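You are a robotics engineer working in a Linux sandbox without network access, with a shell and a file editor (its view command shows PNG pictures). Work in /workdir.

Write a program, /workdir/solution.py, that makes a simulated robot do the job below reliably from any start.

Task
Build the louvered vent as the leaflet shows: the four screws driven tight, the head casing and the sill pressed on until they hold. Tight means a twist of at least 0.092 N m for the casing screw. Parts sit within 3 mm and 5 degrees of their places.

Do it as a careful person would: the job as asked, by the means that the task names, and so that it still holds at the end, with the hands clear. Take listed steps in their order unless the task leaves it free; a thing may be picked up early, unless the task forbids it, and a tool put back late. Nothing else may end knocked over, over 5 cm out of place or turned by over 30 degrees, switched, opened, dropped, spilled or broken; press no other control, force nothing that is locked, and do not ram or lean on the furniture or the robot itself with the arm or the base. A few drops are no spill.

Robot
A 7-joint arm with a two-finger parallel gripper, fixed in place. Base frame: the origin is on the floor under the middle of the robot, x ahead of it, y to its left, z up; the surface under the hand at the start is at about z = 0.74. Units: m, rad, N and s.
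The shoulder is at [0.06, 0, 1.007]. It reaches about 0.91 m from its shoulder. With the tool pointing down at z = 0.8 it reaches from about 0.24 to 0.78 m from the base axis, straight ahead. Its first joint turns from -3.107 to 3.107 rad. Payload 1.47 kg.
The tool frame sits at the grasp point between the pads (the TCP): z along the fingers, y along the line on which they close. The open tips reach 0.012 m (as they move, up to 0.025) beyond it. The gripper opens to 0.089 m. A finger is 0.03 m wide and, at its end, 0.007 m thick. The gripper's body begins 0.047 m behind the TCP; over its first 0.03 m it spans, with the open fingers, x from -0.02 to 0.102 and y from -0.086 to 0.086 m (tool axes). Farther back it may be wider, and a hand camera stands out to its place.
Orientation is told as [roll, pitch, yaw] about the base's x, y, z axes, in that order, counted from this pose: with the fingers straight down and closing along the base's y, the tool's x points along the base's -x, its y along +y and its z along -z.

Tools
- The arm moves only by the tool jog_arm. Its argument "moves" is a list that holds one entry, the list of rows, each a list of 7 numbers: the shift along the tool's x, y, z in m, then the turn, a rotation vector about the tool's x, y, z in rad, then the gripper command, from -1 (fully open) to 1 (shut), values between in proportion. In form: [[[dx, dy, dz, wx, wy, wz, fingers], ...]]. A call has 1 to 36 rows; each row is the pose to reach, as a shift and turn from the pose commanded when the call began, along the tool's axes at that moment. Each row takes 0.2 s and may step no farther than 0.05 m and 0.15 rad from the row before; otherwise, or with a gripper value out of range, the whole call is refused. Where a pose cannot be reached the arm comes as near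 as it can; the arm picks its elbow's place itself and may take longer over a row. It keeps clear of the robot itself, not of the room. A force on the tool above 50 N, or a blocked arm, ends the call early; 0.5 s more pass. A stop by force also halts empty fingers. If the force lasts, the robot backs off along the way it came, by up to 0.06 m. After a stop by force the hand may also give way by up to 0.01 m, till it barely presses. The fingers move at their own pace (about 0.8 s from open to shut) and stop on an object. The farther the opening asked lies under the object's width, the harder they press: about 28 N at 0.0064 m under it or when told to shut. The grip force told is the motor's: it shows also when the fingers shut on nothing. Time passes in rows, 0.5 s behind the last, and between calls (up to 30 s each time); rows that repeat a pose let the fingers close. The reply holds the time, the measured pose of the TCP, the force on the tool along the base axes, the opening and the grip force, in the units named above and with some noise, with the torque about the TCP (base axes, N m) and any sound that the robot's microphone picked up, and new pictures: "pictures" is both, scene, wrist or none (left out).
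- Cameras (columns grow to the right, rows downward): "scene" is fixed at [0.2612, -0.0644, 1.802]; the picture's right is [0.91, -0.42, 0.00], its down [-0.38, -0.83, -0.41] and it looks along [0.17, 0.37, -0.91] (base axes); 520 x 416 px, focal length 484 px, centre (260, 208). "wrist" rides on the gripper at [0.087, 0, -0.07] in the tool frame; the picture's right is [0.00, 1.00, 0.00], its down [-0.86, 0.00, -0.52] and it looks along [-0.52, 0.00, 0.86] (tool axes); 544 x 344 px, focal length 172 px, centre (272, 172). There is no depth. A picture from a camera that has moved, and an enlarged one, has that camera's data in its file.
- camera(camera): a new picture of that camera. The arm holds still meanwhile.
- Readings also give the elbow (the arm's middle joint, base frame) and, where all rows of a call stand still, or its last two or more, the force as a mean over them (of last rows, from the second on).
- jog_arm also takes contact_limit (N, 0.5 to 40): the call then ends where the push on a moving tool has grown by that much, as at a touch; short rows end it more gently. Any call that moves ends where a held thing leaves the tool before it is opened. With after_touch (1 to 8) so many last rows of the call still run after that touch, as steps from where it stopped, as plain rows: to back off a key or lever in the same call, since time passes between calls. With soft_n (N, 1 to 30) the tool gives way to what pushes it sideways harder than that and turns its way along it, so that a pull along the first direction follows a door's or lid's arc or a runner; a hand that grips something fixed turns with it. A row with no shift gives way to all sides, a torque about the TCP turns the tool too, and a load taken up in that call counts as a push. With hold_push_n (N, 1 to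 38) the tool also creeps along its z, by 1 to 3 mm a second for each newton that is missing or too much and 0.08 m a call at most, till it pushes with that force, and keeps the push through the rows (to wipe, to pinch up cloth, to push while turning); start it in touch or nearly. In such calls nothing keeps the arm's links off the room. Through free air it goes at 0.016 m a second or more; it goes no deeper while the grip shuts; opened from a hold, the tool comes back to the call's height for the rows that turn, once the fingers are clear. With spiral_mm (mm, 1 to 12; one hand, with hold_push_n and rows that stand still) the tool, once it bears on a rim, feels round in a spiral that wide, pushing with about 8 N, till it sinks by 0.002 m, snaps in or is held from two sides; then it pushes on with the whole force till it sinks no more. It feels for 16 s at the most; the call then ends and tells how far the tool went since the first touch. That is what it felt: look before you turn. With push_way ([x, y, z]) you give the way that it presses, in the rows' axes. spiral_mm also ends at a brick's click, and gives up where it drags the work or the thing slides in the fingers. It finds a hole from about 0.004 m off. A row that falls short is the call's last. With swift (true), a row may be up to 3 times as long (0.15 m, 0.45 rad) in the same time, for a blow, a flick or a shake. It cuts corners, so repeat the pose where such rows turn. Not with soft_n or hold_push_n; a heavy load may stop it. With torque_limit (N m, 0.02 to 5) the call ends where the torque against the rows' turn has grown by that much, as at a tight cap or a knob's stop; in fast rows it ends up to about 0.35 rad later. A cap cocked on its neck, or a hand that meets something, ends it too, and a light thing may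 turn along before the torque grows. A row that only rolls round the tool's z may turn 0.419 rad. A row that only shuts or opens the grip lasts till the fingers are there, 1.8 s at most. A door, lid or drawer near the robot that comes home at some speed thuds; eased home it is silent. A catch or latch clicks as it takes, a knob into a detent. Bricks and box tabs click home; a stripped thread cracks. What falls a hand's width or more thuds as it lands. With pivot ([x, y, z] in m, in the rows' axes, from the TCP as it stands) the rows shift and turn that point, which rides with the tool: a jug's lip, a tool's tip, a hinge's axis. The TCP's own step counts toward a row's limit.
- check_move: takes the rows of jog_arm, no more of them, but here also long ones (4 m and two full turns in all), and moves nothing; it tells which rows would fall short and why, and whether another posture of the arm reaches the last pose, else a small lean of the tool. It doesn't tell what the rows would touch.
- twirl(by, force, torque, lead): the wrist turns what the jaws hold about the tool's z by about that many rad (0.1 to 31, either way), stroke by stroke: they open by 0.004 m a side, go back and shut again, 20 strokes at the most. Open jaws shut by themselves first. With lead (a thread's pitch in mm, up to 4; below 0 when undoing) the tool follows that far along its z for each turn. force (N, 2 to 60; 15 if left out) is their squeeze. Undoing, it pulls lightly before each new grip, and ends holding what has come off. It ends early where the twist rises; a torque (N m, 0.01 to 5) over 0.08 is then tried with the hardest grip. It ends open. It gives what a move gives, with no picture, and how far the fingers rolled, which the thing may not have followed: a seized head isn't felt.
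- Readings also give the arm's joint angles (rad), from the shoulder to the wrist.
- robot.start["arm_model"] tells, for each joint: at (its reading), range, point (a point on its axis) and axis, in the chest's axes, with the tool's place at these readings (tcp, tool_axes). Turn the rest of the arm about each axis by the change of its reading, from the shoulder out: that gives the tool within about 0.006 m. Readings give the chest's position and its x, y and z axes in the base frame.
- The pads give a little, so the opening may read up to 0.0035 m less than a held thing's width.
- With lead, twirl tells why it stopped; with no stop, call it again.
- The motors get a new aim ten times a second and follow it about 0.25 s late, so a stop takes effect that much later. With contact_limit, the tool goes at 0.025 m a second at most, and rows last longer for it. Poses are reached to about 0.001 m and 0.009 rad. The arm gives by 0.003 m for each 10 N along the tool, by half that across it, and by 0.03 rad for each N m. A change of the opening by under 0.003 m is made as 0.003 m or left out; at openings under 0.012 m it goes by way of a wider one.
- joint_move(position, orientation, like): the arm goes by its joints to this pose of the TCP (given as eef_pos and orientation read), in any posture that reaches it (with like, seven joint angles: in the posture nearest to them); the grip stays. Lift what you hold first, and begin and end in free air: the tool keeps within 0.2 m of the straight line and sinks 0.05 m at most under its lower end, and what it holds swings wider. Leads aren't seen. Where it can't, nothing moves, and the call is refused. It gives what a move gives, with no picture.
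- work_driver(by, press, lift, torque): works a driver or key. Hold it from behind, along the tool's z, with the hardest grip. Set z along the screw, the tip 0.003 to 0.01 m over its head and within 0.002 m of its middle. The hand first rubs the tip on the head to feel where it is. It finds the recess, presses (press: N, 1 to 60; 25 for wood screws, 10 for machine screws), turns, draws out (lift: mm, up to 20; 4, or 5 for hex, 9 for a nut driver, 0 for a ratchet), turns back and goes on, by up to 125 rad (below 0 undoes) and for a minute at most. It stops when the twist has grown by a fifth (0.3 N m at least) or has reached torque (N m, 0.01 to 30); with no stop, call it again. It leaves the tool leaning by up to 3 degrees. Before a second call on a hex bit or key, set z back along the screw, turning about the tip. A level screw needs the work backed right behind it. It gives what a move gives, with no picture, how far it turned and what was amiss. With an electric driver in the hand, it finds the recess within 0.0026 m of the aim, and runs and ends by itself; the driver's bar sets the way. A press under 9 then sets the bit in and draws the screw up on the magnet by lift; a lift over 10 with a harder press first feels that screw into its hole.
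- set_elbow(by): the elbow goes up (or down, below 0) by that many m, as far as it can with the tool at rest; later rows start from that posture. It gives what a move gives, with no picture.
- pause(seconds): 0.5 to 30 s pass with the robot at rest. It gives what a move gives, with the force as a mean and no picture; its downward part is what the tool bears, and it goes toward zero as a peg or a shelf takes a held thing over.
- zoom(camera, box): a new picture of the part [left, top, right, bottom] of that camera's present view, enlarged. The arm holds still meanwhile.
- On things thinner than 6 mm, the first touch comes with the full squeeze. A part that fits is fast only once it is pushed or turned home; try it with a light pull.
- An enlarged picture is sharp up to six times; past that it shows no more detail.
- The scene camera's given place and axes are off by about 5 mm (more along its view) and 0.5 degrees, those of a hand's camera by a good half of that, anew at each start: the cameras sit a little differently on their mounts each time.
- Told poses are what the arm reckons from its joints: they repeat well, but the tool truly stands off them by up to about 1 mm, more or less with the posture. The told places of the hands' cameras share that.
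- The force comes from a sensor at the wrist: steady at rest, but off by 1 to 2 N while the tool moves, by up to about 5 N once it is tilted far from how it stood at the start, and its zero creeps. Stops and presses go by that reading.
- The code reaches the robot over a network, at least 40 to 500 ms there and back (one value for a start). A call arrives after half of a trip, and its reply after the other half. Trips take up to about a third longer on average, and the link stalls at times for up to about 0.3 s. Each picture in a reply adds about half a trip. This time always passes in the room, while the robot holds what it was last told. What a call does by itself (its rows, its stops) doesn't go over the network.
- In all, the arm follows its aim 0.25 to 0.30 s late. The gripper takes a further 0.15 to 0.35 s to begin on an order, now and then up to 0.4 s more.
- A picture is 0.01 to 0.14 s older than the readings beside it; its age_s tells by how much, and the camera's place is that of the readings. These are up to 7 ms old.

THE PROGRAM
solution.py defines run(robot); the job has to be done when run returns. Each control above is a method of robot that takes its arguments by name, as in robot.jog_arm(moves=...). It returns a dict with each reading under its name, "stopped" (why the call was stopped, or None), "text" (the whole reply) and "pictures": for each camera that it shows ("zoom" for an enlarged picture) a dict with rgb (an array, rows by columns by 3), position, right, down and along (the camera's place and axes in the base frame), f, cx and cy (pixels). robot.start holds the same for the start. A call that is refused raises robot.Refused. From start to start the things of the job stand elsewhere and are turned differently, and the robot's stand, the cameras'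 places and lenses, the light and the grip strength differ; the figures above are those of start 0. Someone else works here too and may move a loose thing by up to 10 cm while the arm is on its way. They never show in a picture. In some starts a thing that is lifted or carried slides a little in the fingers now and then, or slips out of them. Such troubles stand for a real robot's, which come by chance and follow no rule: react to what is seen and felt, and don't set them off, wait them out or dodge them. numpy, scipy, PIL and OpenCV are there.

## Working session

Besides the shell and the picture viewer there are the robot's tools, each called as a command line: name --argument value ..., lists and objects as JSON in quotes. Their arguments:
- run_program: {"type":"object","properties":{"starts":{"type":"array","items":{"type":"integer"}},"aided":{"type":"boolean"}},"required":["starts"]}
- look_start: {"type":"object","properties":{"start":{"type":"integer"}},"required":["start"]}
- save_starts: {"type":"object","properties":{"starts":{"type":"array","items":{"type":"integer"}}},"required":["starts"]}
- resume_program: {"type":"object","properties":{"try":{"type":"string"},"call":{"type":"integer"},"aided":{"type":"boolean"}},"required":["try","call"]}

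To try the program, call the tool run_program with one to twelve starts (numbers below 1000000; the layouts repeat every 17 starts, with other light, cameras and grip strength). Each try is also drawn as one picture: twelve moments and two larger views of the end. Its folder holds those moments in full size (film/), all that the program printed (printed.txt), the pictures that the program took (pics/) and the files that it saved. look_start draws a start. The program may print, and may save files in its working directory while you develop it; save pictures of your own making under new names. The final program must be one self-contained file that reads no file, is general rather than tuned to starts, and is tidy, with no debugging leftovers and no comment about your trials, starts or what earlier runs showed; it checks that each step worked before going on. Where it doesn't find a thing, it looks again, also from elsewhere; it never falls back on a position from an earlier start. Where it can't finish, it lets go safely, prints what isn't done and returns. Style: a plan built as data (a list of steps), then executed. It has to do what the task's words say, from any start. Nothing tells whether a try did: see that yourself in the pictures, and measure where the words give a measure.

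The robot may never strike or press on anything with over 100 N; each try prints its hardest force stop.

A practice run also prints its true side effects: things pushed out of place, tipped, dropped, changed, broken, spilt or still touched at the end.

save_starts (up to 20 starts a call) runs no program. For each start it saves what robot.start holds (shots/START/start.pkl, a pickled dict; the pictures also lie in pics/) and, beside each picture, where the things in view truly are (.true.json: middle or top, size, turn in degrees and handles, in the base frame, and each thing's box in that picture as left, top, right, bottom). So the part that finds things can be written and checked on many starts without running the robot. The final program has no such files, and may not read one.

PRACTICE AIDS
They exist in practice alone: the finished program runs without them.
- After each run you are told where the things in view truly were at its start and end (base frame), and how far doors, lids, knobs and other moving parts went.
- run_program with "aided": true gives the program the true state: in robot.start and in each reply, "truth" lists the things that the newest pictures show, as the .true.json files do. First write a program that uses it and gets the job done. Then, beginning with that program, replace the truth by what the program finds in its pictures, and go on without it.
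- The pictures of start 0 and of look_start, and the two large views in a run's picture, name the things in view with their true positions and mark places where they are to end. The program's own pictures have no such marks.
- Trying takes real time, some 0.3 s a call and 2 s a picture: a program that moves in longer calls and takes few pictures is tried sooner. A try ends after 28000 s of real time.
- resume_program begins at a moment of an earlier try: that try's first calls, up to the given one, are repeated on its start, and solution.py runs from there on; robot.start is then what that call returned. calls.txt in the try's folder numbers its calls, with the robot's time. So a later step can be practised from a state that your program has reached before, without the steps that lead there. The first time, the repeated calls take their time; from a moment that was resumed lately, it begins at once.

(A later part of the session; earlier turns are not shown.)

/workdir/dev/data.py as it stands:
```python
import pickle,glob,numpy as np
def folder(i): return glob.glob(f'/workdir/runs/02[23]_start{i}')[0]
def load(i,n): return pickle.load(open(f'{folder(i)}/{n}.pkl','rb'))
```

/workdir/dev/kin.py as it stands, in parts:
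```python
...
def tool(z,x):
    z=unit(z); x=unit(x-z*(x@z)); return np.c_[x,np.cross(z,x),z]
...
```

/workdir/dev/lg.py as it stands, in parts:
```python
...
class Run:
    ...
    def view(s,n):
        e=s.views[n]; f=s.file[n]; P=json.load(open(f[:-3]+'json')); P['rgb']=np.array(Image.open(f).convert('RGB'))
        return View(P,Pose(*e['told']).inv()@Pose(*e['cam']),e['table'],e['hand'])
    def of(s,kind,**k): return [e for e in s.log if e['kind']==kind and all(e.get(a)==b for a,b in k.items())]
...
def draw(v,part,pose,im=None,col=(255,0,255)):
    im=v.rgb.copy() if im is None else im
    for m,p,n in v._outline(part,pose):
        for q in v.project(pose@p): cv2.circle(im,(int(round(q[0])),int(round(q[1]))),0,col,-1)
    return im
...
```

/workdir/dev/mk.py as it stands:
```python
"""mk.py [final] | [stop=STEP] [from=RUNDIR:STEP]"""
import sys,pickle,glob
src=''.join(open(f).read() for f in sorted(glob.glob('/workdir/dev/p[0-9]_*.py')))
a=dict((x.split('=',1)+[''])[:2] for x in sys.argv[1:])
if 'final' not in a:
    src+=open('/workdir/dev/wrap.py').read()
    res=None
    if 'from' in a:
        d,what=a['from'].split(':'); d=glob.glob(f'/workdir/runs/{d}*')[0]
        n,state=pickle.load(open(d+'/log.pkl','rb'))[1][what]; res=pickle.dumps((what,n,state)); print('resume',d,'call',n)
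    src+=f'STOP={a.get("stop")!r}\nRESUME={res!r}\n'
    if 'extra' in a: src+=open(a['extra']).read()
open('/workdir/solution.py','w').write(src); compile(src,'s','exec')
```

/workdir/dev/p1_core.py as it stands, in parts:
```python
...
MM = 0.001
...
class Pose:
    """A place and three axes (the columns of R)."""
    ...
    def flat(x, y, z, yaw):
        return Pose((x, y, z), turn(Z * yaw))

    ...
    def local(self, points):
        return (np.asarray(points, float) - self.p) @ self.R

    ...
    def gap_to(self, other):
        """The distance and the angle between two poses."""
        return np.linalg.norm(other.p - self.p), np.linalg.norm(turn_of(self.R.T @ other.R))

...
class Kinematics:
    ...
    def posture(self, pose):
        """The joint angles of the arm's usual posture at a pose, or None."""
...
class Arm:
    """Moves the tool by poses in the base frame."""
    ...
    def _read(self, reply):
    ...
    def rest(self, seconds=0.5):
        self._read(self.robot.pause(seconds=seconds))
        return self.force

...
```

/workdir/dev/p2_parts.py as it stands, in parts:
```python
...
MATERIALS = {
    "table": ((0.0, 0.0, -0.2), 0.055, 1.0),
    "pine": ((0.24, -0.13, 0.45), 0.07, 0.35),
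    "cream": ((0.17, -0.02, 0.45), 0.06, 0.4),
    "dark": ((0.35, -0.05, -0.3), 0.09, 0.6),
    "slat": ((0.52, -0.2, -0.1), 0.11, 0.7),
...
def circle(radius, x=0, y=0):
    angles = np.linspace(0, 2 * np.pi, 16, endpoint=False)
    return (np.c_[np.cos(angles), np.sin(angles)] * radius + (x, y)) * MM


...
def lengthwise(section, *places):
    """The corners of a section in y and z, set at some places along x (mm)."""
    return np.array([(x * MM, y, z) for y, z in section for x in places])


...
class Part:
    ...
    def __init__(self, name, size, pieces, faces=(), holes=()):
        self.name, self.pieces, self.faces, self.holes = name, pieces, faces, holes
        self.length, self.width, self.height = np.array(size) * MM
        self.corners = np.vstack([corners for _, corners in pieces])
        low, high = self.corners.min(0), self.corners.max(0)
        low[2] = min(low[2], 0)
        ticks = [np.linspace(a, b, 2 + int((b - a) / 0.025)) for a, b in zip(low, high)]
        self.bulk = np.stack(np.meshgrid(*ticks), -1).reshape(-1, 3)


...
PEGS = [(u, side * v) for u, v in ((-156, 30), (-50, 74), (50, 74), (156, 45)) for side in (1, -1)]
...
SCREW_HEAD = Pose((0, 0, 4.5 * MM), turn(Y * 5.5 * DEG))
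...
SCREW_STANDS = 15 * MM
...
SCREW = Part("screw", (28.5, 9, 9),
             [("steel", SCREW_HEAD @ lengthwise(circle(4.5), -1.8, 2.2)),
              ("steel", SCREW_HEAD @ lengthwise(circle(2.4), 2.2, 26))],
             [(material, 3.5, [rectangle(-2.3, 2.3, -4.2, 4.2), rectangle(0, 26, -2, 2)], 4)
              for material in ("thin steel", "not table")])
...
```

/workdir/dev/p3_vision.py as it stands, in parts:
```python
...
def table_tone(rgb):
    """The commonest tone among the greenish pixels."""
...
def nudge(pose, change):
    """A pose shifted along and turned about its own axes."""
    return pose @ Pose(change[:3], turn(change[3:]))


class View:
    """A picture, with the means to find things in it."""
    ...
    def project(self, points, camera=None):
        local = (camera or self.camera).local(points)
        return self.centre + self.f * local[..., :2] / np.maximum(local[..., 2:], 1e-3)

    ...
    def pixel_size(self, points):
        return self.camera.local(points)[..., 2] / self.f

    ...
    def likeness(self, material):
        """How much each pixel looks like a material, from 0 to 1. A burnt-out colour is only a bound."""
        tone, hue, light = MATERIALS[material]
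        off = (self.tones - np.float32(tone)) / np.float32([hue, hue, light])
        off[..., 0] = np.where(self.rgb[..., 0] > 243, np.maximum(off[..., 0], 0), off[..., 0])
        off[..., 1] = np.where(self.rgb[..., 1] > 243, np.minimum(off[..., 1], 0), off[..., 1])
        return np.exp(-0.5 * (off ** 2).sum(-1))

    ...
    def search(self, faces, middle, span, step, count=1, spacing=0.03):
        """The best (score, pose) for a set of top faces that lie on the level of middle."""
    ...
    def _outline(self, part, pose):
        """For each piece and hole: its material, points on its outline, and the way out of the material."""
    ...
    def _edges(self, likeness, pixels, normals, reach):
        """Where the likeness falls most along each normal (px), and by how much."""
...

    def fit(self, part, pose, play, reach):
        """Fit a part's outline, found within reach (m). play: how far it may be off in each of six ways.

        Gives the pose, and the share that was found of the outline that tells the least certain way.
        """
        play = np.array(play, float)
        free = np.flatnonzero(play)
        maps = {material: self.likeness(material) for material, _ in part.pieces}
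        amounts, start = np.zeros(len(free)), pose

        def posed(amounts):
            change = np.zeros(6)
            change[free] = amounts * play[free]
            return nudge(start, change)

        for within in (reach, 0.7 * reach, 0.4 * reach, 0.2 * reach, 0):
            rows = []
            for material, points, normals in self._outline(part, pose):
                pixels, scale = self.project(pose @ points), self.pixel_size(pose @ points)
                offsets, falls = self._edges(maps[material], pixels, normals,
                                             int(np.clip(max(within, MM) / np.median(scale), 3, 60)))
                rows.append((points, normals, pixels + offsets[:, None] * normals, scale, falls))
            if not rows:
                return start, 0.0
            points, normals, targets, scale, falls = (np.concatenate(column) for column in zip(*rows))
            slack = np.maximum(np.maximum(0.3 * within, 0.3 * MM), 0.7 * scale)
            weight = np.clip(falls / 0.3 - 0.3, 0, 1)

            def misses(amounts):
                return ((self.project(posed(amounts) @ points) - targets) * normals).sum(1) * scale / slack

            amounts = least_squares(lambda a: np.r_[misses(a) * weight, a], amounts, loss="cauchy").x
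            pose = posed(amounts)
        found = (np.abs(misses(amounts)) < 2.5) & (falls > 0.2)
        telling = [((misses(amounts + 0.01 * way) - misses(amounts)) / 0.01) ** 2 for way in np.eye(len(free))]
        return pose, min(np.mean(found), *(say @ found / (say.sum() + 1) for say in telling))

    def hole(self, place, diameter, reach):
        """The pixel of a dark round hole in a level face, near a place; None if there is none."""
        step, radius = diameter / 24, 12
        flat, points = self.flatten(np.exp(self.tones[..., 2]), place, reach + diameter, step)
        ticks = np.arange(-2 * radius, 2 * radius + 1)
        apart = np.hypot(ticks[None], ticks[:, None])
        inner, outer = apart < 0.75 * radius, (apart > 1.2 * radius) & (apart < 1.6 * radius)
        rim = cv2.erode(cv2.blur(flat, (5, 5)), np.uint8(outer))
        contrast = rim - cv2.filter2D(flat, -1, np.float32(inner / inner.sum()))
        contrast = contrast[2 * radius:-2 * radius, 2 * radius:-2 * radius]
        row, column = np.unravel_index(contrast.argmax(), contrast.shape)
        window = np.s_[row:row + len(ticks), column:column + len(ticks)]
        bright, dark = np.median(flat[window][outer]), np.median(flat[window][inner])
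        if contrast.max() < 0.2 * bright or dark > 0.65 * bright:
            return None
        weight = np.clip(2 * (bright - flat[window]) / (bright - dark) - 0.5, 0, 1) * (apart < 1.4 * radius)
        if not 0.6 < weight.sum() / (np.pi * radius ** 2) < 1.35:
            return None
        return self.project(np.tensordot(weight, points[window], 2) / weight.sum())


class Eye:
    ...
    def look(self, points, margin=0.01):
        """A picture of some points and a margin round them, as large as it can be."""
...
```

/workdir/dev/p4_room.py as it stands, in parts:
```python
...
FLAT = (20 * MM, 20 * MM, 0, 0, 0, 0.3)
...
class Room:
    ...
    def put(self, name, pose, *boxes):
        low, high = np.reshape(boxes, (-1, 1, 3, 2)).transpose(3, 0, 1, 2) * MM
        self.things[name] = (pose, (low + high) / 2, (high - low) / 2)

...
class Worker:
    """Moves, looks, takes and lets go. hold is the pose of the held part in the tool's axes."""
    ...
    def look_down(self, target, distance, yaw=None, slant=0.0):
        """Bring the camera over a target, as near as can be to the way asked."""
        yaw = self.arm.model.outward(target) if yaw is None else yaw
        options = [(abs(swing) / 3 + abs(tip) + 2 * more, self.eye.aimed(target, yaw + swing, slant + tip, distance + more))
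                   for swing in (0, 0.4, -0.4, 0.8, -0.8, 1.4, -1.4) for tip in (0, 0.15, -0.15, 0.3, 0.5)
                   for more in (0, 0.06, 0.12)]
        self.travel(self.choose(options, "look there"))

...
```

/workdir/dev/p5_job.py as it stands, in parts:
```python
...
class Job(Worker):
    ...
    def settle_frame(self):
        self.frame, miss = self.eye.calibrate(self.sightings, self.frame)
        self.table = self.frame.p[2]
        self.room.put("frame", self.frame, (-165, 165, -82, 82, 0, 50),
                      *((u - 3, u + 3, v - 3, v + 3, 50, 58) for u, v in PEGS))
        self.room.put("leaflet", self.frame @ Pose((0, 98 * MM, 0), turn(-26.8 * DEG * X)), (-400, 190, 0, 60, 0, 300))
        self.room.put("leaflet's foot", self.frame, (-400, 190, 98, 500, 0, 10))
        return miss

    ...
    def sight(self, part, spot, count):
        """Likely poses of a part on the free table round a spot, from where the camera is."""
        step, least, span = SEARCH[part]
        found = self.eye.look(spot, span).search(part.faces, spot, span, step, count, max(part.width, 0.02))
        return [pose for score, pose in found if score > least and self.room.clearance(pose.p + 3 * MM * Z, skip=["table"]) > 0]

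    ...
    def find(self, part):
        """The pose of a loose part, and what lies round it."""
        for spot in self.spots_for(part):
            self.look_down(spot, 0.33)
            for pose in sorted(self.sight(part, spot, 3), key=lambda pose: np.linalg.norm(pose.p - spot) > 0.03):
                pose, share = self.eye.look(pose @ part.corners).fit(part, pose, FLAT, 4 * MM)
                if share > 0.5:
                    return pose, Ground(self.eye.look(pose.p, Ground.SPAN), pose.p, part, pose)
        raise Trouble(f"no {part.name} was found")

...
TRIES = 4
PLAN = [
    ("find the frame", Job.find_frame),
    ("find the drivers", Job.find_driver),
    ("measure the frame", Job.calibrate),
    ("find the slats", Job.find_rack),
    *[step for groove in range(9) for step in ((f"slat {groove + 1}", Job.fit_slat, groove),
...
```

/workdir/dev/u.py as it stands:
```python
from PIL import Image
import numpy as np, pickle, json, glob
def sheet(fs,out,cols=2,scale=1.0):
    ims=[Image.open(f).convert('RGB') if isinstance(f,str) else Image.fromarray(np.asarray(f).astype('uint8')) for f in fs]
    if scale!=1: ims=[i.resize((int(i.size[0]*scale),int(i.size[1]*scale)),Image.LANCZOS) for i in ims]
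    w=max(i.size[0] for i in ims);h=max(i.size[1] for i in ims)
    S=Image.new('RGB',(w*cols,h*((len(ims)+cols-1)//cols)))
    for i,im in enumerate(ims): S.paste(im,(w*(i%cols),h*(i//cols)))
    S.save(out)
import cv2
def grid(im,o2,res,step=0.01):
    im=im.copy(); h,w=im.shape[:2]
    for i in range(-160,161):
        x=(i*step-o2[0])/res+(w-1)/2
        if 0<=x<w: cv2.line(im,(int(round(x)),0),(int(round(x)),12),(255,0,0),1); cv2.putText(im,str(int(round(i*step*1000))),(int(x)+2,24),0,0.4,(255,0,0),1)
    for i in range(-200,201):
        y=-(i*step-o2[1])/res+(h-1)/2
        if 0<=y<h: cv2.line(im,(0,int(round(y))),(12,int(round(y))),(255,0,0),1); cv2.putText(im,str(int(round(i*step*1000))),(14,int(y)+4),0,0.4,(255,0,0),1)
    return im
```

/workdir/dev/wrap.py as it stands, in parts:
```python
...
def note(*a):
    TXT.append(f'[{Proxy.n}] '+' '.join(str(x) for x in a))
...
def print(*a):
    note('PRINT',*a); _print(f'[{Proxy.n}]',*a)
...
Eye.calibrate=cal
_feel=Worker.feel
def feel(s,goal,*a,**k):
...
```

View /workdir/pics/a.png

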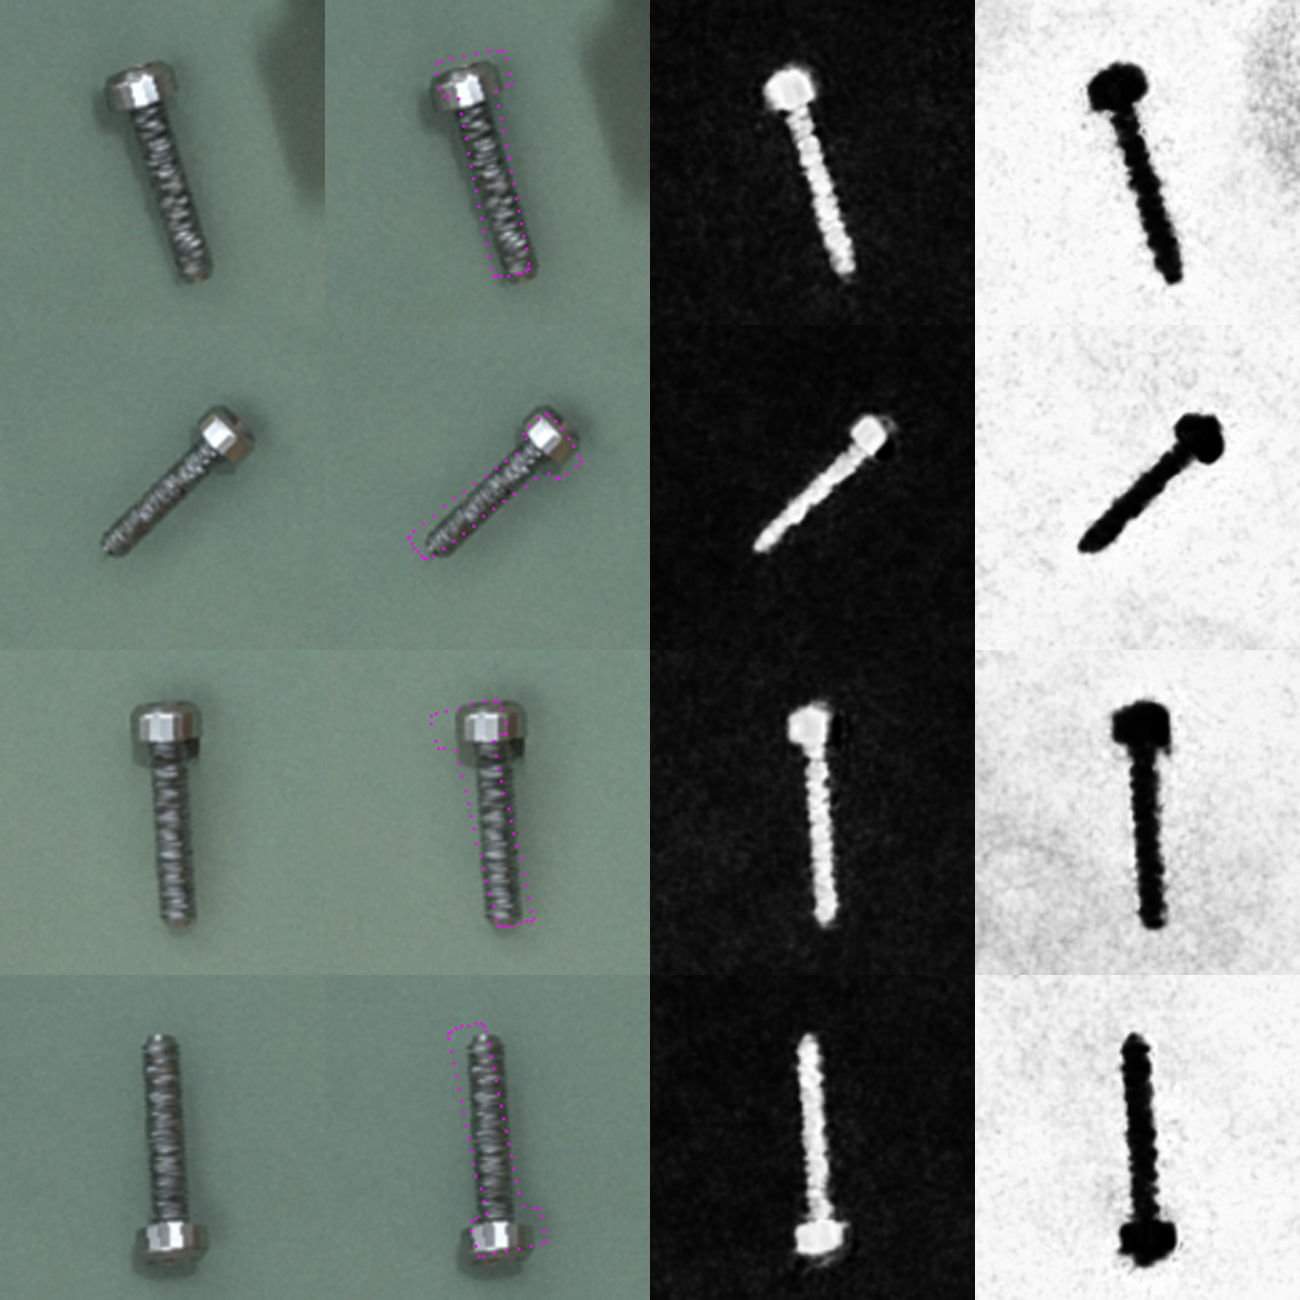

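```bash
cd /workdir && python3 - <<'E'
p='dev/p3_vision.py'; s=open(p).read()
s=s.replace('''        tone, hue, light = MATERIALS[material]
''','''        if material.startswith("not "):
            return 1 - self.likeness(material[4:])
        tone, hue, light = MATERIALS[material]
''')
a=s.index('    def fit(self'); b=s.index('    def hole(self')
s=s[:a]+'''    def fit(self, part, pose, play, reach):
        """Fit a part's outline, found within reach (m). play: how far it may be off in each of six ways.

        The outline may show a little swollen or shrunk. Gives the pose, and the share that was found
        of those stretches of the outline that tell the worst seen way.
        """
        play = np.array(play, float)
        free = np.flatnonzero(play)
        maps = {material: self.likeness(material) for material, _ in part.pieces}
        amounts, start = np.zeros(len(free) + 1), pose

        def posed(amounts):
            change = np.zeros(6)
            change[free] = amounts[:-1] * play[free]
            return nudge(start, change)

        for within in (reach, 0.7 * reach, 0.4 * reach, 0.2 * reach, 0):
            rows = []
            for material, points, normals in self._outline(part, pose):
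                pixels, scale = self.project(pose @ points), self.pixel_size(pose @ points)
                offsets, falls = self._edges(maps[material], pixels, normals,
                                             int(np.clip(max(within, MM) / np.median(scale), 3, 60)))
                rows.append((points, normals, pixels + offsets[:, None] * normals, scale, falls))
            if not rows:
                return start, 0.0
            points, normals, targets, scale, falls = (np.concatenate(column) for column in zip(*rows))
            slack = np.maximum(np.maximum(0.3 * within, 0.3 * MM), 0.7 * scale)
            weight = np.clip(falls / 0.3 - 0.3, 0, 1)

            def misses(amounts):
                apart = ((self.project(posed(amounts) @ points) - targets) * normals).sum(1)
                return (apart + 0.5 * amounts[-1]) * scale / slack

            amounts = least_squares(lambda a: np.r_[misses(a) * weight, a], amounts, loss="cauchy").x
            pose = posed(amounts)
        found = (np.abs(misses(amounts)) < 2.5) & (falls > 0.2)
        telling = [((misses(amounts + 0.01 * way) - misses(amounts)) / 0.01) ** 2 for way in np.eye(len(amounts))]
        return pose, min(say @ found / (say.sum() + 1) for say in telling)

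'''+s[b:]
open(p,'w').write(s)
p='dev/p2_parts.py'; s=open(p).read()
s=s.replace('''             [("steel", SCREW_HEAD @ lengthwise(circle(4.5), -1.8, 2.2)),
              ("steel", SCREW_HEAD @ lengthwise(circle(2.4), 2.2, 26))],''','''             [("not table", SCREW_HEAD @ np.r_[lengthwise(circle(2.5), -2.9), lengthwise(circle(3.8), -1.3, 2.3)]),
              ("not table", SCREW_HEAD @ np.r_[lengthwise(circle(1.8), 2, 24.5), lengthwise(circle(1), 26.2)])],''')
open(p,'w').write(s)
E
cat > /tmp/t.py <<'E'
__name__='x'; exec(open('/workdir/dev/lg.py').read())
r=Run('027_'); ims=[]
heads=np.array([(205,-106),(211,-235),(475,-185),(485,31)])
F=Pose(*r.of('fit')[0]['pose']); 
st=r.saved['stand screw 1'][1][2]['frame'][2]; F=Pose(st['p'],st['R'])
res={0:[],1:[],2:[],3:[],'rev':[],'false':[]}
for e in r.of('fit',part='screw')[:130]:
    v=r.view(e['n']); p,sh=v.fit(SCREW,Pose(*e['pose']),FLAT,3*MM)
    d=np.linalg.norm(heads-F.local(e['pose'][0])[:2]*1000,axis=1)
    k=d.argmin() if d.min()<6 else 'rev' if d.min()<35 else 'false'
    res[k].append((sh,*F.local(p.p)[:2]*1000,np.degrees(p.yaw)))
    if e['n'] in (244,249,263,296,245,313):
        c=np.int32(v.project(p@(0.012*X))); ims.append(cv2.resize(draw(v,SCREW,p)[max(0,c[1]-65):c[1]+65,c[0]-65:c[0]+65],None,fx=2,fy=2,interpolation=cv2.INTER_CUBIC))
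np.set_printoptions(precision=2)
for k,a in res.items():
    a=np.array(a); print(k,len(a),'share',a[:,0].min().round(2),a[:,0].max().round(2),a[:,1:].mean(0),a[:,1:].std(0))
sheet(ims,'pics/a.png',6)
exec(open('/workdir/dev/data.py').read())
for i in range(17):
    T,p,R,am=load(i,'T'); tab=table_tone(load(i,'o0')['rgb']); out=[]
    for k,t in enumerate([t for t in T.values() if 'casing screw' in t['name']][:4]):
        try: v=View(load(i,f'rs{k}'),Pose(),tab)
        except FileNotFoundError: continue
        c=np.r_[t['centre'][:2],0.74]
        f=v.search(SCREW.faces,c,0.045,MM,2,0.015)
        out.append(' '.join('%.2f/%.2f'%(a,v.fit(SCREW,q,FLAT,3*MM)[1]) for a,q in f))
    print(i,' | '.join(out))
E
python3 /tmp/t.py
```

```text
0 21 share 0.83 0.95 [ 205.36 -107.09 -136.22] [0.24 0.21 0.31]
1 26 share 0.82 0.95 [ 211.29 -234.69  155.26] [0.19 0.31 0.42]
2 6 share 0.89 0.94 [ 474.31 -184.92 -177.03] [0.15 0.16 0.2 ]
3 6 share 0.9 0.94 [484.81  30.78  14.03] [0.12 0.14 0.1 ]
rev 38 share 0.41 0.63 [ 286.76 -145.54  -15.63] [130.42  96.88  71.49]
false 33 share 0.0 0.4 [-40.77   2.87  60.76] [ 95.45 111.26  92.31]
0 0.52/0.62 0.45/0.40 | 0.55/0.96 0.46/0.52 | 0.55/0.92 0.49/0.57
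1 0.51/0.92 0.47/0.55 | 0.51/0.91 0.46/0.94 | 0.47/0.96 0.42/0.46 | 0.47/0.87 0.44/0.45
2 0.55/0.96 0.47/0.53 | 0.47/0.91 0.40/0.56 | 0.49/0.91 0.44/0.55
3 0.54/0.96 0.46/0.46 | 0.50/0.87 0.46/0.51 | 0.51/0.86 0.45/0.46 | 0.46/0.91 0.41/0.94
4 0.55/0.96 0.47/0.44 | 0.48/0.93 0.44/0.48 | 0.54/0.91 0.47/0.44 | 0.44/0.91 0.37/0.40
5 0.53/0.84 0.46/0.58 | 0.47/0.80 0.42/0.59 | 0.51/0.96 0.44/0.50 | 0.48/0.92 0.43/0.46
6 0.49/0.80 0.45/0.58 | 0.51/0.94 0.43/0.53 | 0.52/0.92 0.47/0.52 | 0.49/0.89 0.41/0.57
7 0.50/0.88 0.46/0.54 | 0.43/0.78 0.39/0.55 | 0.49/0.79 0.44/0.41 | 0.49/0.89 0.45/0.52
8 0.52/0.80 0.47/0.39 | 0.51/0.92 0.45/0.59 | 0.53/0.94 0.46/0.53 | 0.51/0.82 0.46/0.48
9 0.46/0.88 0.38/0.44 | 0.52/0.79 0.46/0.53 | 0.53/0.96 0.48/0.56 | 0.55/0.94 0.47/0.46
10 0.52/0.86 0.47/0.49 | 0.46/0.91 0.39/0.54 | 0.46/0.58 0.42/0.41 | 0.51/0.91 0.47/0.45
11 0.48/0.87 0.43/0.48 | 0.47/0.75 0.43/0.50 | 0.46/0.88 0.40/0.53 | 0.51/0.59 0.46/0.33
12 0.54/0.91 0.48/0.60 | 0.51/0.96 0.46/0.45 | 0.47/0.94 0.40/0.48 | 0.48/0.87 0.43/0.46
13 0.48/0.96 0.43/0.51 | 0.50/0.96 0.43/0.58 | 0.47/0.94 0.42/0.38 | 0.49/0.94 0.45/0.49
14 0.43/0.85 0.38/0.59 | 0.50/0.94 0.44/0.41 | 0.53/0.89 0.46/0.38
15 0.57/0.87 0.53/0.55 | 0.59/0.89 0.53/0.40 | 0.51/0.96 0.45/0.48 | 0.45/0.91 0.42/0.33
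16 0.47/0.96 0.42/0.52 | 0.34/0.48 0.27/0.36 | 0.35/0.92 0.31/0.51 | 0.46/0.59 0.41/0.58
```

View /workdir/pics/a.png

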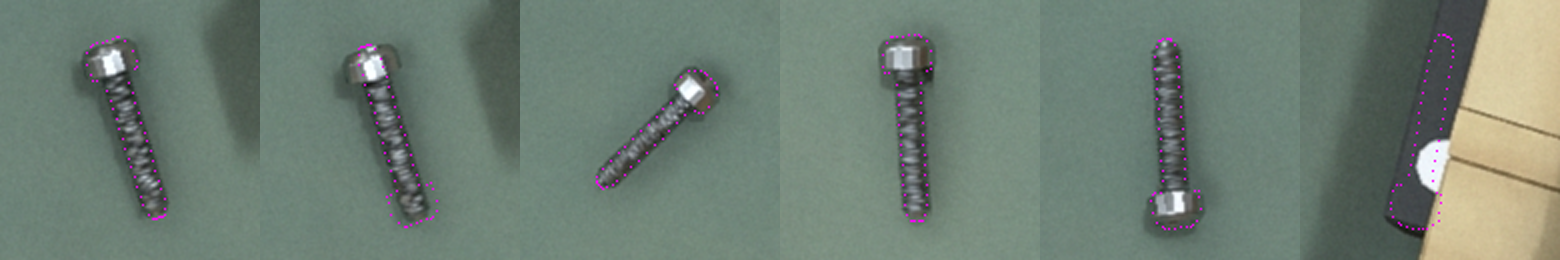

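```bash
cd /workdir && python3 - <<'E'
p='dev/p2_parts.py'; s=open(p).read()
s=s.replace('''        low[2] = min(low[2], 0)
''','''        low[2] = min(low[2], 0)
        self.end_for_end = Pose.flat(low[0] + high[0], 0, 0, np.pi)
''')
open(p,'w').write(s)
p='dev/p5_job.py'; s=open(p).read()
s=s.replace("count, max(part.width, 0.02))","count, max(part.length / 3, 0.03) if part is SCREW else part.width)")
s=s.replace("count, max(part.length / 3, 0.03) if part is SCREW else part.width)","count, max(part.width, 0.03))")
s=s.replace('''                pose, share = self.eye.look(pose @ part.corners).fit(part, pose, FLAT, 4 * MM)
                if share > 0.5:
''','''                view = self.eye.look(pose @ part.corners)
                pose, share = max((view.fit(part, way, FLAT, 4 * MM) for way in (pose, pose @ part.end_for_end)),
                                  key=lambda fit: fit[1])
                if share > 0.55:
''')
s=s.replace('''(-165, 165, -82, 82, 0, 50),
''','''(-165, 165, -82, 82, 0, 50), (-180, 180, -96, 96, 0, 12),
''')
open(p,'w').write(s)
E
cat > dev/x_room.py <<'E'
def _fix(job):
    job.room.put("frame", job.frame, (-165, 165, -82, 82, 0, 50), (-180, 180, -96, 96, 0, 12), *((u - 3, u + 3, v - 3, v + 3, 50, 58) for u, v in PEGS))
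_c2=carry_out
def carry_out(job,step): _fix(job); return _c2(job,step)
E
cat > dev/v.sh <<'E'
#!/bin/bash
# v.sh RUN [from-pattern] [lines]: compact view of a run's log
f=$(ls -d /workdir/runs/$1* | awk '{print length, $0}' | sort -n | head -1 | cut -d' ' -f2)/log.txt
sed -n "/${2:-==}/,\$p" $f | sed -E "s/ +/ /g; s/stopped in row [0-9]+: //; s/jog_arm //; s/'//g; s/\[ /[/g; s/ \]/]/g; s/\. / /g; s/\.\]/]/g; s/ q \[.*//" | grep -v "${X:-contact_limit}" | cut -c1-${W:-130} | head -${3:-60}
E
chmod +x dev/v.sh; python3 dev/mk.py "from=027_:stand screw 1" extra=dev/x_room.py
```

```text
resume /workdir/runs/027_start0 call 236
```

resume_program --try "runs/027_start0" --call 236 --aided true

```text
start 0: the program ran to its end; ended at 816 s after 198 calls; force stops 0; side effects: none; picture: runs/028_start0/film.png
truly, at the start (base frame, m): louver slat middle [0.126, 0.55, 0.774], turned 45.0 degrees; louver slat middle [0.146, 0.57, 0.774], turned 45.0 degrees; louver slat middle [0.166, 0.59, 0.774], turned 45.0 degrees; louver slat middle [0.185, 0.609, 0.774], turned 45.0 degrees; louver slat middle [0.205, 0.629, 0.774], turned 45.0 degrees; louver slat middle [0.225, 0.649, 0.774], turned 45.0 degrees; louver slat middle [0.245, 0.669, 0.774], turned 45.0 degrees; louver slat middle [0.265, 0.689, 0.774], turned 45.0 degrees; louver slat middle [0.284, 0.708, 0.774], turned 45.0 degrees; side casing middle [0.297, 0.303, 0.746], turned -45.0 degrees; side casing middle [0.331, 0.399, 0.746], turned 135.0 degrees; head casing middle [0.563, 0.205, 0.755], turned -46.0 degrees; dark sill middle [0.608, 0.11, 0.753], turned 138.0 degrees; casing screw middle [0.435, 0.152, 0.743], turned -135.0 degrees; casing screw middle [0.523, 0.233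, 0.743], turned 155.0 degrees; casing screw middle [0.654, -0.005, 0.743], turned -93.0 degrees
truly, at the end (base frame, m): louver slat middle [0.542, 0.385, 0.767], turned -45.0 degrees; louver slat middle [0.522, 0.404, 0.767], turned -45.0 degrees; louver slat middle [0.503, 0.425, 0.767], turned -45.0 degrees; louver slat middle [0.482, 0.444, 0.767], turned -45.0 degrees; louver slat middle [0.462, 0.463, 0.767], turned -45.0 degrees; louver slat middle [0.444, 0.484, 0.767], turned -45.0 degrees; louver slat middle [0.423, 0.503, 0.767], turned -45.0 degrees; louver slat middle [0.403, 0.523, 0.767], turned -45.0 degrees; louver slat middle [0.384, 0.543, 0.767], turned -45.0 degrees; side casing middle [0.515, 0.516, 0.796], turned 135.0 degrees; side casing middle [0.41, 0.411, 0.796], turned -45.0 degrees; head casing middle [0.563, 0.205, 0.755], turned -46.0 degrees; dark sill middle [0.608, 0.11, 0.753], turned 138.0 degrees; casing screw middle [0.485, 0.337, 0.803], turned 23.0 degrees
[292] stand screw 2: the fingers missed the screw
[427] stand screw 4: the arm was stopped on its way: fell short
[429] stand screw 4: the arm was stopped on its way: fell short
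[431] stand screw 4: the arm was stopped on its way: fell short
[433] stand screw 4: the arm was stopped on its way: fell short
[434] Not done: stand screw 4, drive screw 1, drive screw 2, drive screw 3, drive screw 4, put the driver back, set the sill on, press the sill, set the head casing on, press the head casing, stand clear
```

```bash
cd /workdir && X='contact_limit\|search' dev/v.sh 028_ == 110; tail -5 runs/028_start0/log.txt | cut -c1-400
```

```text
[236] == stand screw 1 t None
[244] fit screw share 0.94 at [205.1 -107 0] d [0.3 0.1 0] [0 0 -0.3]
[244] fit screw share 0.57 at [204.8 -130 0] d [-0.3 -0.1 0] [0 0 0.5]
[248] fit screw share 0.80 at [204.9 -107.6 0] d [0.6 -0.2 0] [0 0 -0]
[250] feel short 4.0 tcp [205 -118.1 26]
[252] shut screw True 8.8 tool z [-0 -0 -100]
[258] feel short 2.7 tcp [-10.5 -179.8 26.9]
[263] fit screw share 0.89 at [0 -179.9 0] d [-0 -0.1 0] [0 0 0.1]
[263] fit screw share 0.52 at [-22.9 -180.2 0] d [0.1 0.4 0] [0 0 -2.1]
[267] fit screw share 0.86 at [1.5 -180.3 0] d [-1.5 0.5 0] [0 0 -0.3]
[269] feel short 4.4 tcp [12.7 -179.9 27.7]
[271] shut screw True 8.8 tool z [-82 -1 -58]
[275] fit screw share 0.62 at [-117.7 78.8 110] d [3.3 0.7 -7.8] [0 0.9 -0]
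[277] feel short 0.1 tcp [-85.1 67.5 94.7]
[281] == stand screw 2 t 519.6
[284] fit screw share 0.95 at [211.6 -234.5 0] d [1.2 0.1 0] [0 0 -0.6]
[284] fit screw share 0.53 at [190.3 -242.5 0] d [-1 0.1 0] [0 0 -0.2]
[288] fit screw share 0.87 at [213 -234.4 0] d [-1.3 0.5 0] [0 0 0.4]
[290] feel short 12.0 tcp [208.5 -235 37.1]
[292] PRINT stand screw 2: the fingers missed the screw
[296] fit screw share 0.93 at [208.1 -225.9 0] d [-0.4 -0.7 0] [0 0 3]
[296] fit screw share 0.53 at [187.4 -235.3 0] d [0.6 -0.5 0] [0 0 2.8]
[300] fit screw share 0.79 at [207.4 -225.6 0] d [0.6 -0.6 0] [0 0 0]
[302] feel short 3.6 tcp [216.3 -221.5 25.6]
[304] shut screw True 9.2 tool z [-0 -0 -100]
[310] feel short 2.5 tcp [9.9 -179.5 27]
[315] fit screw share 0.92 at [0.4 -179.1 0] d [-0.4 0.6 0] [0 0 -2.8]
[315] fit screw share 0.52 at [-22.7 -180.3 0] d [0.3 0.4 0] [0 0 -2.1]
[319] fit screw share 0.78 at [1.8 -179.5 0] d [-1.4 0.4 0] [0 0 0.7]
[321] feel short 4.3 tcp [12.4 -178.5 27.6]
[323] shut screw True 8.8 tool z [-82 -5 -57]
[327] fit screw share 0.00 at [100 76.4 114] d [0 0 0] [0 0 0]
[329] feel short -0.3 tcp [122.1 61.4 94.5]
[333] == stand screw 3 t 622.2
[340] fit screw share 0.91 at [474.5 -185 0] d [-0.2 -0.7 0] [0 0 3.3]
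[340] fit screw share 0.59 at [459.4 -202.5 0] d [0.1 -0.8 0] [0 0 4.5]
[344] fit screw share 0.80 at [473.7 -185.3 0] d [0.8 -0.4 0] [0 0 -0.3]
[346] feel short 4.6 tcp [473.4 -185.3 26.6]
[348] shut screw True 8.8 tool z [-0 -0 -100]
[355] feel short 2.6 tcp [-0.1 -179.9 26.7]
[360] fit screw share 0.96 at [-1.6 -180 0] d [-0.2 -0 0] [0 0 0.8]
[360] fit screw share 0.46 at [21.3 -179.4 0] d [0.3 -0.1 0] [0 0 0.1]
[364] fit screw share 0.76 at [-2.6 -179.3 0] d [-0.9 0.7 0] [0 0 0.1]
[366] feel short 4.0 tcp [-12.9 -179.1 27.2]
[368] shut screw True 8.8 tool z [82 3 -57]
[371] fit screw share 0.16 at [-106.9 -79 113.1] d [1 -0.3 -0.1] [-0 0.1 0]
[373] feel short -0.3 tcp [-100.2 -53.2 94.3]
[377] == stand screw 4 t 707.1
[392] fit screw share 0.94 at [484.9 30.9 0] d [-0.2 0.5 0] [0 0 -2.1]
[392] fit screw share 0.47 at [496.9 50.7 0] d [0 0.5 0] [0 0 -3.3]
[396] fit screw share 0.80 at [484.2 30.7 0] d [-0.6 0.5 0] [0 0 -0.3]
[398] feel short 4.2 tcp [486.5 35.2 29.3]
[400] shut screw True 9.2 tool z [18 29 -94]
[406] feel short 3.4 tcp [5.7 -179.6 30.7]
[411] fit screw share 0.92 at [1.5 -179.6 0] d [-0.6 1.2 0] [0 0 -3.9]
[411] fit screw share 0.53 at [24.5 -180.2 0] d [0.7 0 0] [0 0 -2.4]
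[415] fit screw share 0.59 at [0.4 -179.3 0] d [-1.1 0.2 0] [0 0 0]
[417] feel short 4.5 tcp [-10.1 -177.9 27.8]
[419] shut screw True 8.8 tool z [82 -4 -58]
[422] fit screw share 0.13 at [103.7 -77.6 113.6] d [0.3 0 0.1] [0 0 0]
[424] feel short -0.2 tcp [106.7 -51.2 94.7]
[427] PRINT stand screw 4: the arm was stopped on its way: fell short
[429] PRINT stand screw 4: the arm was stopped on its way: fell short
[431] PRINT stand screw 4: the arm was stopped on its way: fell short
[433] PRINT stand screw 4: the arm was stopped on its way: fell short
[434] PRINT Not done: stand screw 4, drive screw 1, drive screw 2, drive screw 3, drive screw 4, put the driver back, set the sill
[427] PRINT stand screw 4: the arm was stopped on its way: fell short
[429] PRINT stand screw 4: the arm was stopped on its way: fell short
[431] PRINT stand screw 4: the arm was stopped on its way: fell short
[433] PRINT stand screw 4: the arm was stopped on its way: fell short
[434] PRINT Not done: stand screw 4, drive screw 1, drive screw 2, drive screw 3, drive screw 4, put the driver back, set the sill on, press the sill, set the head casing on, press the head casing, stand clear
```

```bash
cd /workdir && S=0.9 python3 dev/lg.py 3 028_ 275 327 371 422 281 333 377 288 296
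```

```text
(no output)
```

View /workdir/pics/a.png

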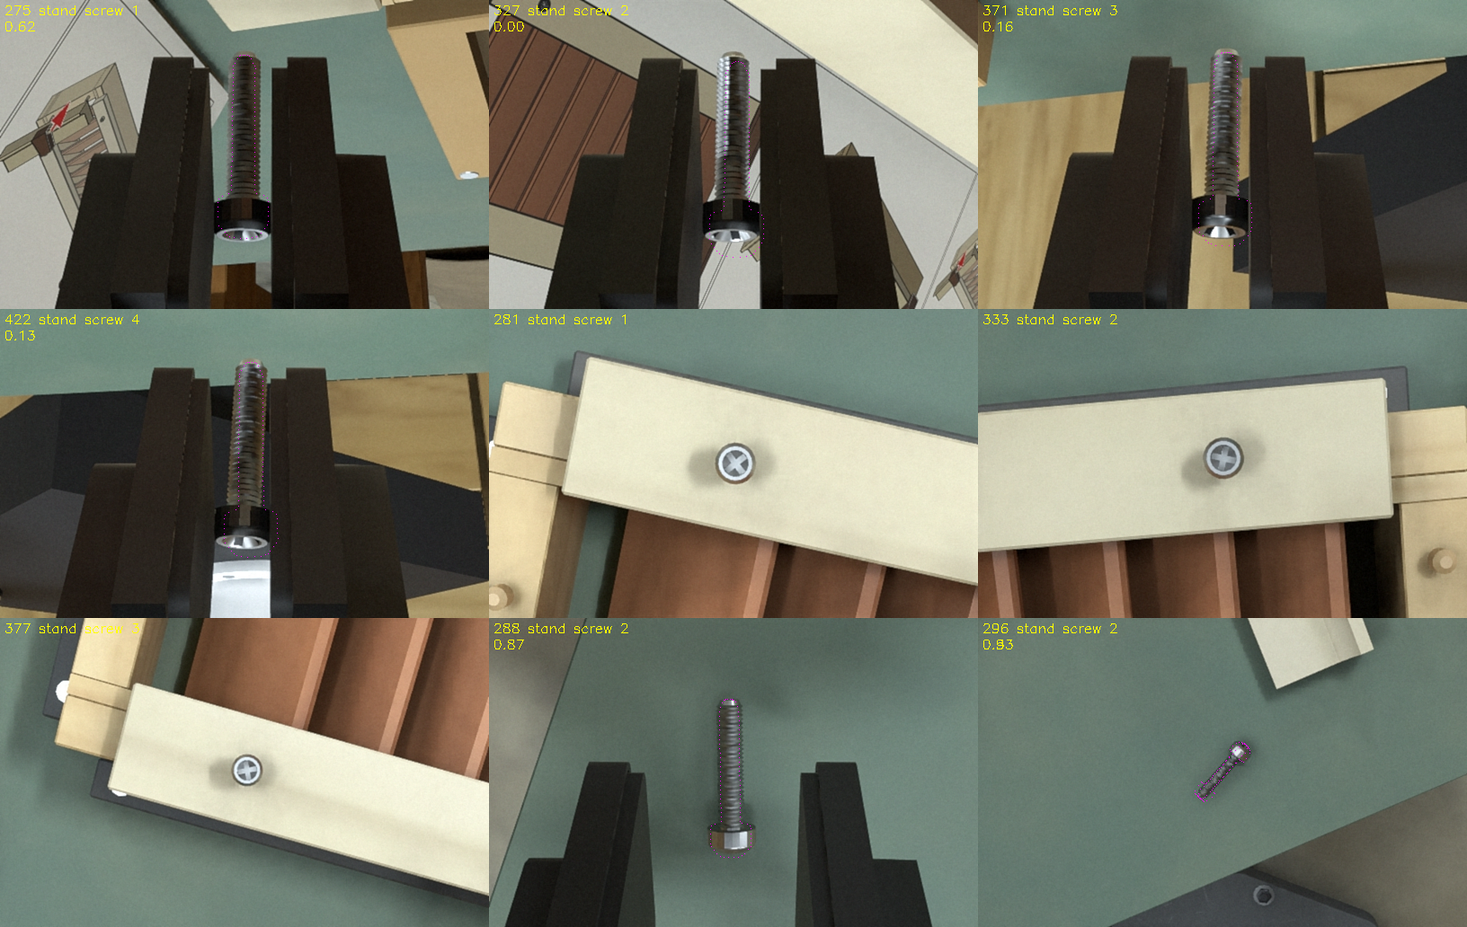

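```bash
cd /workdir && python3 - <<'E'
p='dev/wrap.py'; s=open(p).read()
s=s.replace('''_feel=Worker.feel''','''_follow=Arm.follow
def follow(s,poses,*a,**k):
    r=_follow(s,poses,*a,**k)
    if r and 'contact_limit' not in k and 'hold_push_n' not in k:
        note('   FOLLOW',r,'q',np.round(s.q*100),'want',np.round(s.model.posture(poses[-1])*100) if s.model.posture(poses[-1]) is not None else None,'off',s.tool.gap_to(poses[-1]),s.reply['text'][:200].replace('\\n',' | '))
    return r
Arm.follow=follow
_feel=Worker.feel''')
open(p,'w').write(s)
E
cat > dev/x_a.py <<'E'
def probe(job):
    job.arm.fingers=1-2*0.02/0.089; job.arm.rest(); job.arm.aim=job.arm.tool; note('q',job.arm.q)
    hole=job.holes[3]
    job.look_down(hole + SCREW_STANDS * Z, 0.2)
PLAN[[s[0] for s in PLAN].index('stand screw 4')]=('stand screw 4',probe); TRIES=1
E
python3 dev/mk.py "from=028_:stand screw 4" extra=dev/x_a.py "stop=drive screw 1"
```

```text
resume /workdir/runs/028_start0 call 377
```

resume_program --try "runs/028_start0" --call 426 --aided true

```text
start 0: the program ran to its end; ended at 807 s after 3 calls; force stops 0; side effects: none; picture: runs/029_start0/film.png
truly, at the start (base frame, m): louver slat middle [0.126, 0.55, 0.774], turned 45.0 degrees; louver slat middle [0.146, 0.57, 0.774], turned 45.0 degrees; louver slat middle [0.166, 0.59, 0.774], turned 45.0 degrees; louver slat middle [0.185, 0.609, 0.774], turned 45.0 degrees; louver slat middle [0.205, 0.629, 0.774], turned 45.0 degrees; louver slat middle [0.225, 0.649, 0.774], turned 45.0 degrees; louver slat middle [0.245, 0.669, 0.774], turned 45.0 degrees; louver slat middle [0.265, 0.689, 0.774], turned 45.0 degrees; louver slat middle [0.284, 0.708, 0.774], turned 45.0 degrees; side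 casing middle [0.297, 0.303, 0.746], turned -45.0 degrees; side casing middle [0.331, 0.399, 0.746], turned 135.0 degrees; head casing middle [0.563, 0.205, 0.755], turned -46.0 degrees; dark sill middle [0.608, 0.11, 0.753], turned 138.0 degrees; casing screw middle [0.435, 0.152, 0.743], turned -135.0 degrees; casing screw middle [0.523, 0.233, 0.743], turned 155.0 degrees; casing screw middle [0.654, -0.005, 0.743], turned -93.0 degrees
truly, at the end (base frame, m): louver slat middle [0.542, 0.385, 0.767], turned -45.0 degrees; louver slat middle [0.522, 0.404, 0.767], turned -45.0 degrees; louver slat middle [0.503, 0.425, 0.767], turned -45.0 degrees; louver slat middle [0.482, 0.444, 0.767], turned -45.0 degrees; louver slat middle [0.462, 0.463, 0.767], turned -45.0 degrees; louver slat middle [0.444, 0.484, 0.767], turned -45.0 degrees; louver slat middle [0.423, 0.503, 0.767], turned -45.0 degrees; louver slat middle [0.403, 0.523, 0.767], turned -45.0 degrees; louver slat middle [0.384, 0.543, 0.767], turned -45.0 degrees; side casing middle [0.515, 0.516, 0.796], turned 135.0 degrees; side casing middle [0.41, 0.411, 0.796], turned -45.0 degrees; head casing middle [0.563, 0.205, 0.755], turned -46.0 degrees; dark sill middle [0.608, 0.11, 0.753], turned 138.0 degrees
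[379] stand screw 4: the arm was stopped on its way: fell short
[380] Not done: stand screw 4, drive screw 1, drive screw 2, drive screw 3, drive screw 4, put the driver back, set the sill on, press the sill, set the head casing on, press the head casing, stand clear
```

```bash
cd /workdir && cut -c1-500 runs/029_start0/log.txt | head -5
```

```text
[377] == stand screw 4 t None
[378] q [-2.4 -1.2  2.7  0.4  0.4  2.  -0.1]
[379]    FOLLOW fell short q [ -49.   36.  270.  120. -157.  153.  102.] want [ 67. -19.   0. 236.   0.  57.  -0.] off (np.float64(0.6705438048848177), np.float64(1.0490085329622565)) t: 804.7 | eef_pos: [0.1818, 0.3908, 1.5917] | orientation: [-0.857, 1.377, 2.967] | force: [2.6, 0.0, -4.3] | moment: [0.45, -0.5, 0.19] | finger_gap: 0.0196 | finger_force: 0.2 | joint angles: [-0.487, 0.361, 2.6
[379] PRINT stand screw 4: the arm was stopped on its way: fell short
[380] PRINT Not done: stand screw 4, drive screw 1, drive screw 2, drive screw 3, drive screw 4, put the driver back, set the sill on, press the sill, set the head casing on, press the head casing, stand clear
```

```bash
cd /workdir && grep -h "feel\|==" runs/028_start0/log.txt | sed -E 's/ +/ /g; s/feel short [-0-9.]+//' | cut -c1-100; cat > dev/x_a.py <<'E'
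def probe(job):
    a=job.arm
    def s(t): note(t,'t',a.reply.get('t'),'q',np.round(a.q*100),'elbow',np.array(a.reply['elbow'])*1000,'tool',(a.tool.p-a.aim.p)*1000,a.reply['text'].split('chest axes')[1][45:200])
    a.rest(); s('start')
    for spot in [(0.3,-0.15),(0,-0.19),(0.2,-0.23),(-0.3,-0.1),(0.48,0),(0,-0.18)]:
        job.look_down(job.frame@(*spot,0),0.33); s('look')
        a._read(a.robot.set_elbow(by=0.2)); s('  elbow')
PLAN[[s[0] for s in PLAN].index('stand screw 1')]=('stand screw 1',probe); TRIES=1
E
python3 dev/mk.py "from=028_:stand screw 1" extra=dev/x_a.py "stop=stand screw 2"
```

```text
[236] == stand screw 1 t None
[250]  tcp [ 205. -118.1 26. ] q [-0.2 0.6 0.7 2. -0.6 0.7 0.1]
[258]  tcp [ -10.5 -179.8 26.9] q [-1.1 -0.6 2. 2.3 0.9 0.8 1.1]
[269]  tcp [ 12.7 -179.9 27.7] q [ 0.1 0.6 0.4 2.1 0.8 1. -2.5]
[277]  tcp [-85.1 67.5 94.7] q [ 0.9 0.8 -0. 1.4 0.7 0.9 1.6]
[281] == stand screw 2 t 519.6
[290]  tcp [ 208.5 -235. 37.1] q [ 0.7 0.3 -0.4 2.2 0.5 0.9 -2.8]
[302]  tcp [ 216.3 -221.5 25.6] q [ 0.5 0.2 -0.1 2.4 0.1 0.5 0.7]
[310]  tcp [ 9.9 -179.5 27. ] q [ 0.6 0.3 0.2 2.4 -0.1 0.5 1.7]
[321]  tcp [ 12.4 -178.5 27.6] q [ 0.8 0.6 -0.3 2.1 1.1 1.3 -2.7]
[329]  tcp [122.1 61.4 94.5] q [ 1. 0.9 -0.7 1.4 1.2 1.1 1.3]
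[333] == stand screw 3 t 622.2
[346]  tcp [ 473.4 -185.3 26.6] q [ 2.5 -0.9 -2.3 1.6 -0.8 1. 0.4]
[355]  tcp [ -0.1 -179.9 26.7] q [ 0.9 0.3 0. 2.4 -0. 0.5 -1.5]
[366]  tcp [ -12.9 -179.1 27.2] q [ 0.9 0.7 0.5 2. -1.1 1.5 2.8]
[373]  tcp [-100.2 -53.2 94.3] q [ 0.6 1.1 0.9 1. -0.5 1.7 0.7]
[377] == stand screw 4 t 707.1
[398]  tcp [486.5 35.2 29.3] q [-0.2 1.3 0.8 0.9 -0.9 0.9 0.3]
[406]  tcp [ 5.7 -179.6 30.7] q [-1.3 -0.5 2.3 2.3 0. 0.6 1.8]
[417]  tcp [ -10.1 -177.9 27.8] q [-1.2 -0.8 2.4 2. -0.4 1.1 2.3]
[424]  tcp [106.7 -51.2 94.7] q [-2.2 -1. 2.6 0.9 0.4 1.8 -0.2]
resume /workdir/runs/028_start0 call 236
```

resume_program --try "runs/027_start0" --call 236 --aided true

```text
start 0: the program ran to its end; ended at 467 s after 13 calls; force stops 0; side effects: none; picture: runs/030_start0/film.png
truly, at the start (base frame, m): louver slat middle [0.126, 0.55, 0.774], turned 45.0 degrees; louver slat middle [0.146, 0.57, 0.774], turned 45.0 degrees; louver slat middle [0.166, 0.59, 0.774], turned 45.0 degrees; louver slat middle [0.185, 0.609, 0.774], turned 45.0 degrees; louver slat middle [0.205, 0.629, 0.774], turned 45.0 degrees; louver slat middle [0.225, 0.649, 0.774], turned 45.0 degrees; louver slat middle [0.245, 0.669, 0.774], turned 45.0 degrees; louver slat middle [0.265, 0.689, 0.774], turned 45.0 degrees; louver slat middle [0.284, 0.708, 0.774], turned 45.0 degrees; side casing middle [0.297, 0.303, 0.746], turned -45.0 degrees; side casing middle [0.331, 0.399, 0.746], turned 135.0 degrees; head casing middle [0.563, 0.205, 0.755], turned -46.0 degrees; dark sill middle [0.608, 0.11, 0.753], turned 138.0 degrees; casing screw middle [0.435, 0.152, 0.743], turned -135.0 degrees; casing screw middle [0.523, 0.233, 0.743], turned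 155.0 degrees; casing screw middle [0.654, -0.005, 0.743], turned -93.0 degrees
truly, at the end (base frame, m): louver slat middle [0.542, 0.385, 0.767], turned -45.0 degrees; louver slat middle [0.522, 0.404, 0.767], turned -45.0 degrees; louver slat middle [0.503, 0.425, 0.767], turned -45.0 degrees; louver slat middle [0.482, 0.444, 0.767], turned -45.0 degrees; louver slat middle [0.462, 0.463, 0.767], turned -45.0 degrees; louver slat middle [0.444, 0.484, 0.767], turned -45.0 degrees; louver slat middle [0.423, 0.503, 0.767], turned -45.0 degrees; louver slat middle [0.403, 0.523, 0.767], turned -45.0 degrees; louver slat middle [0.384, 0.543, 0.767], turned -45.0 degrees; side casing middle [0.516, 0.516, 0.796], turned 135.0 degrees; side casing middle [0.41, 0.411, 0.796], turned -45.0 degrees; head casing middle [0.563, 0.205, 0.755], turned -46.0 degrees; dark sill middle [0.608, 0.11, 0.753], turned 138.0 degrees; casing screw middle [0.435, 0.152, 0.743], turned -135.0 degrees; casing screw middle [0.523, 0.233, 0.743], turned 155.0 degrees; casing screw middle [0.654, -0.005, 0.743], turned -93.0 degrees
[249] Not done: stand screw 2, stand screw 3, stand screw 4, drive screw 1, drive screw 2, drive screw 3, drive screw 4, put the driver back, set the sill on, press the sill, set the head casing on, press the head casing, stand clear
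```

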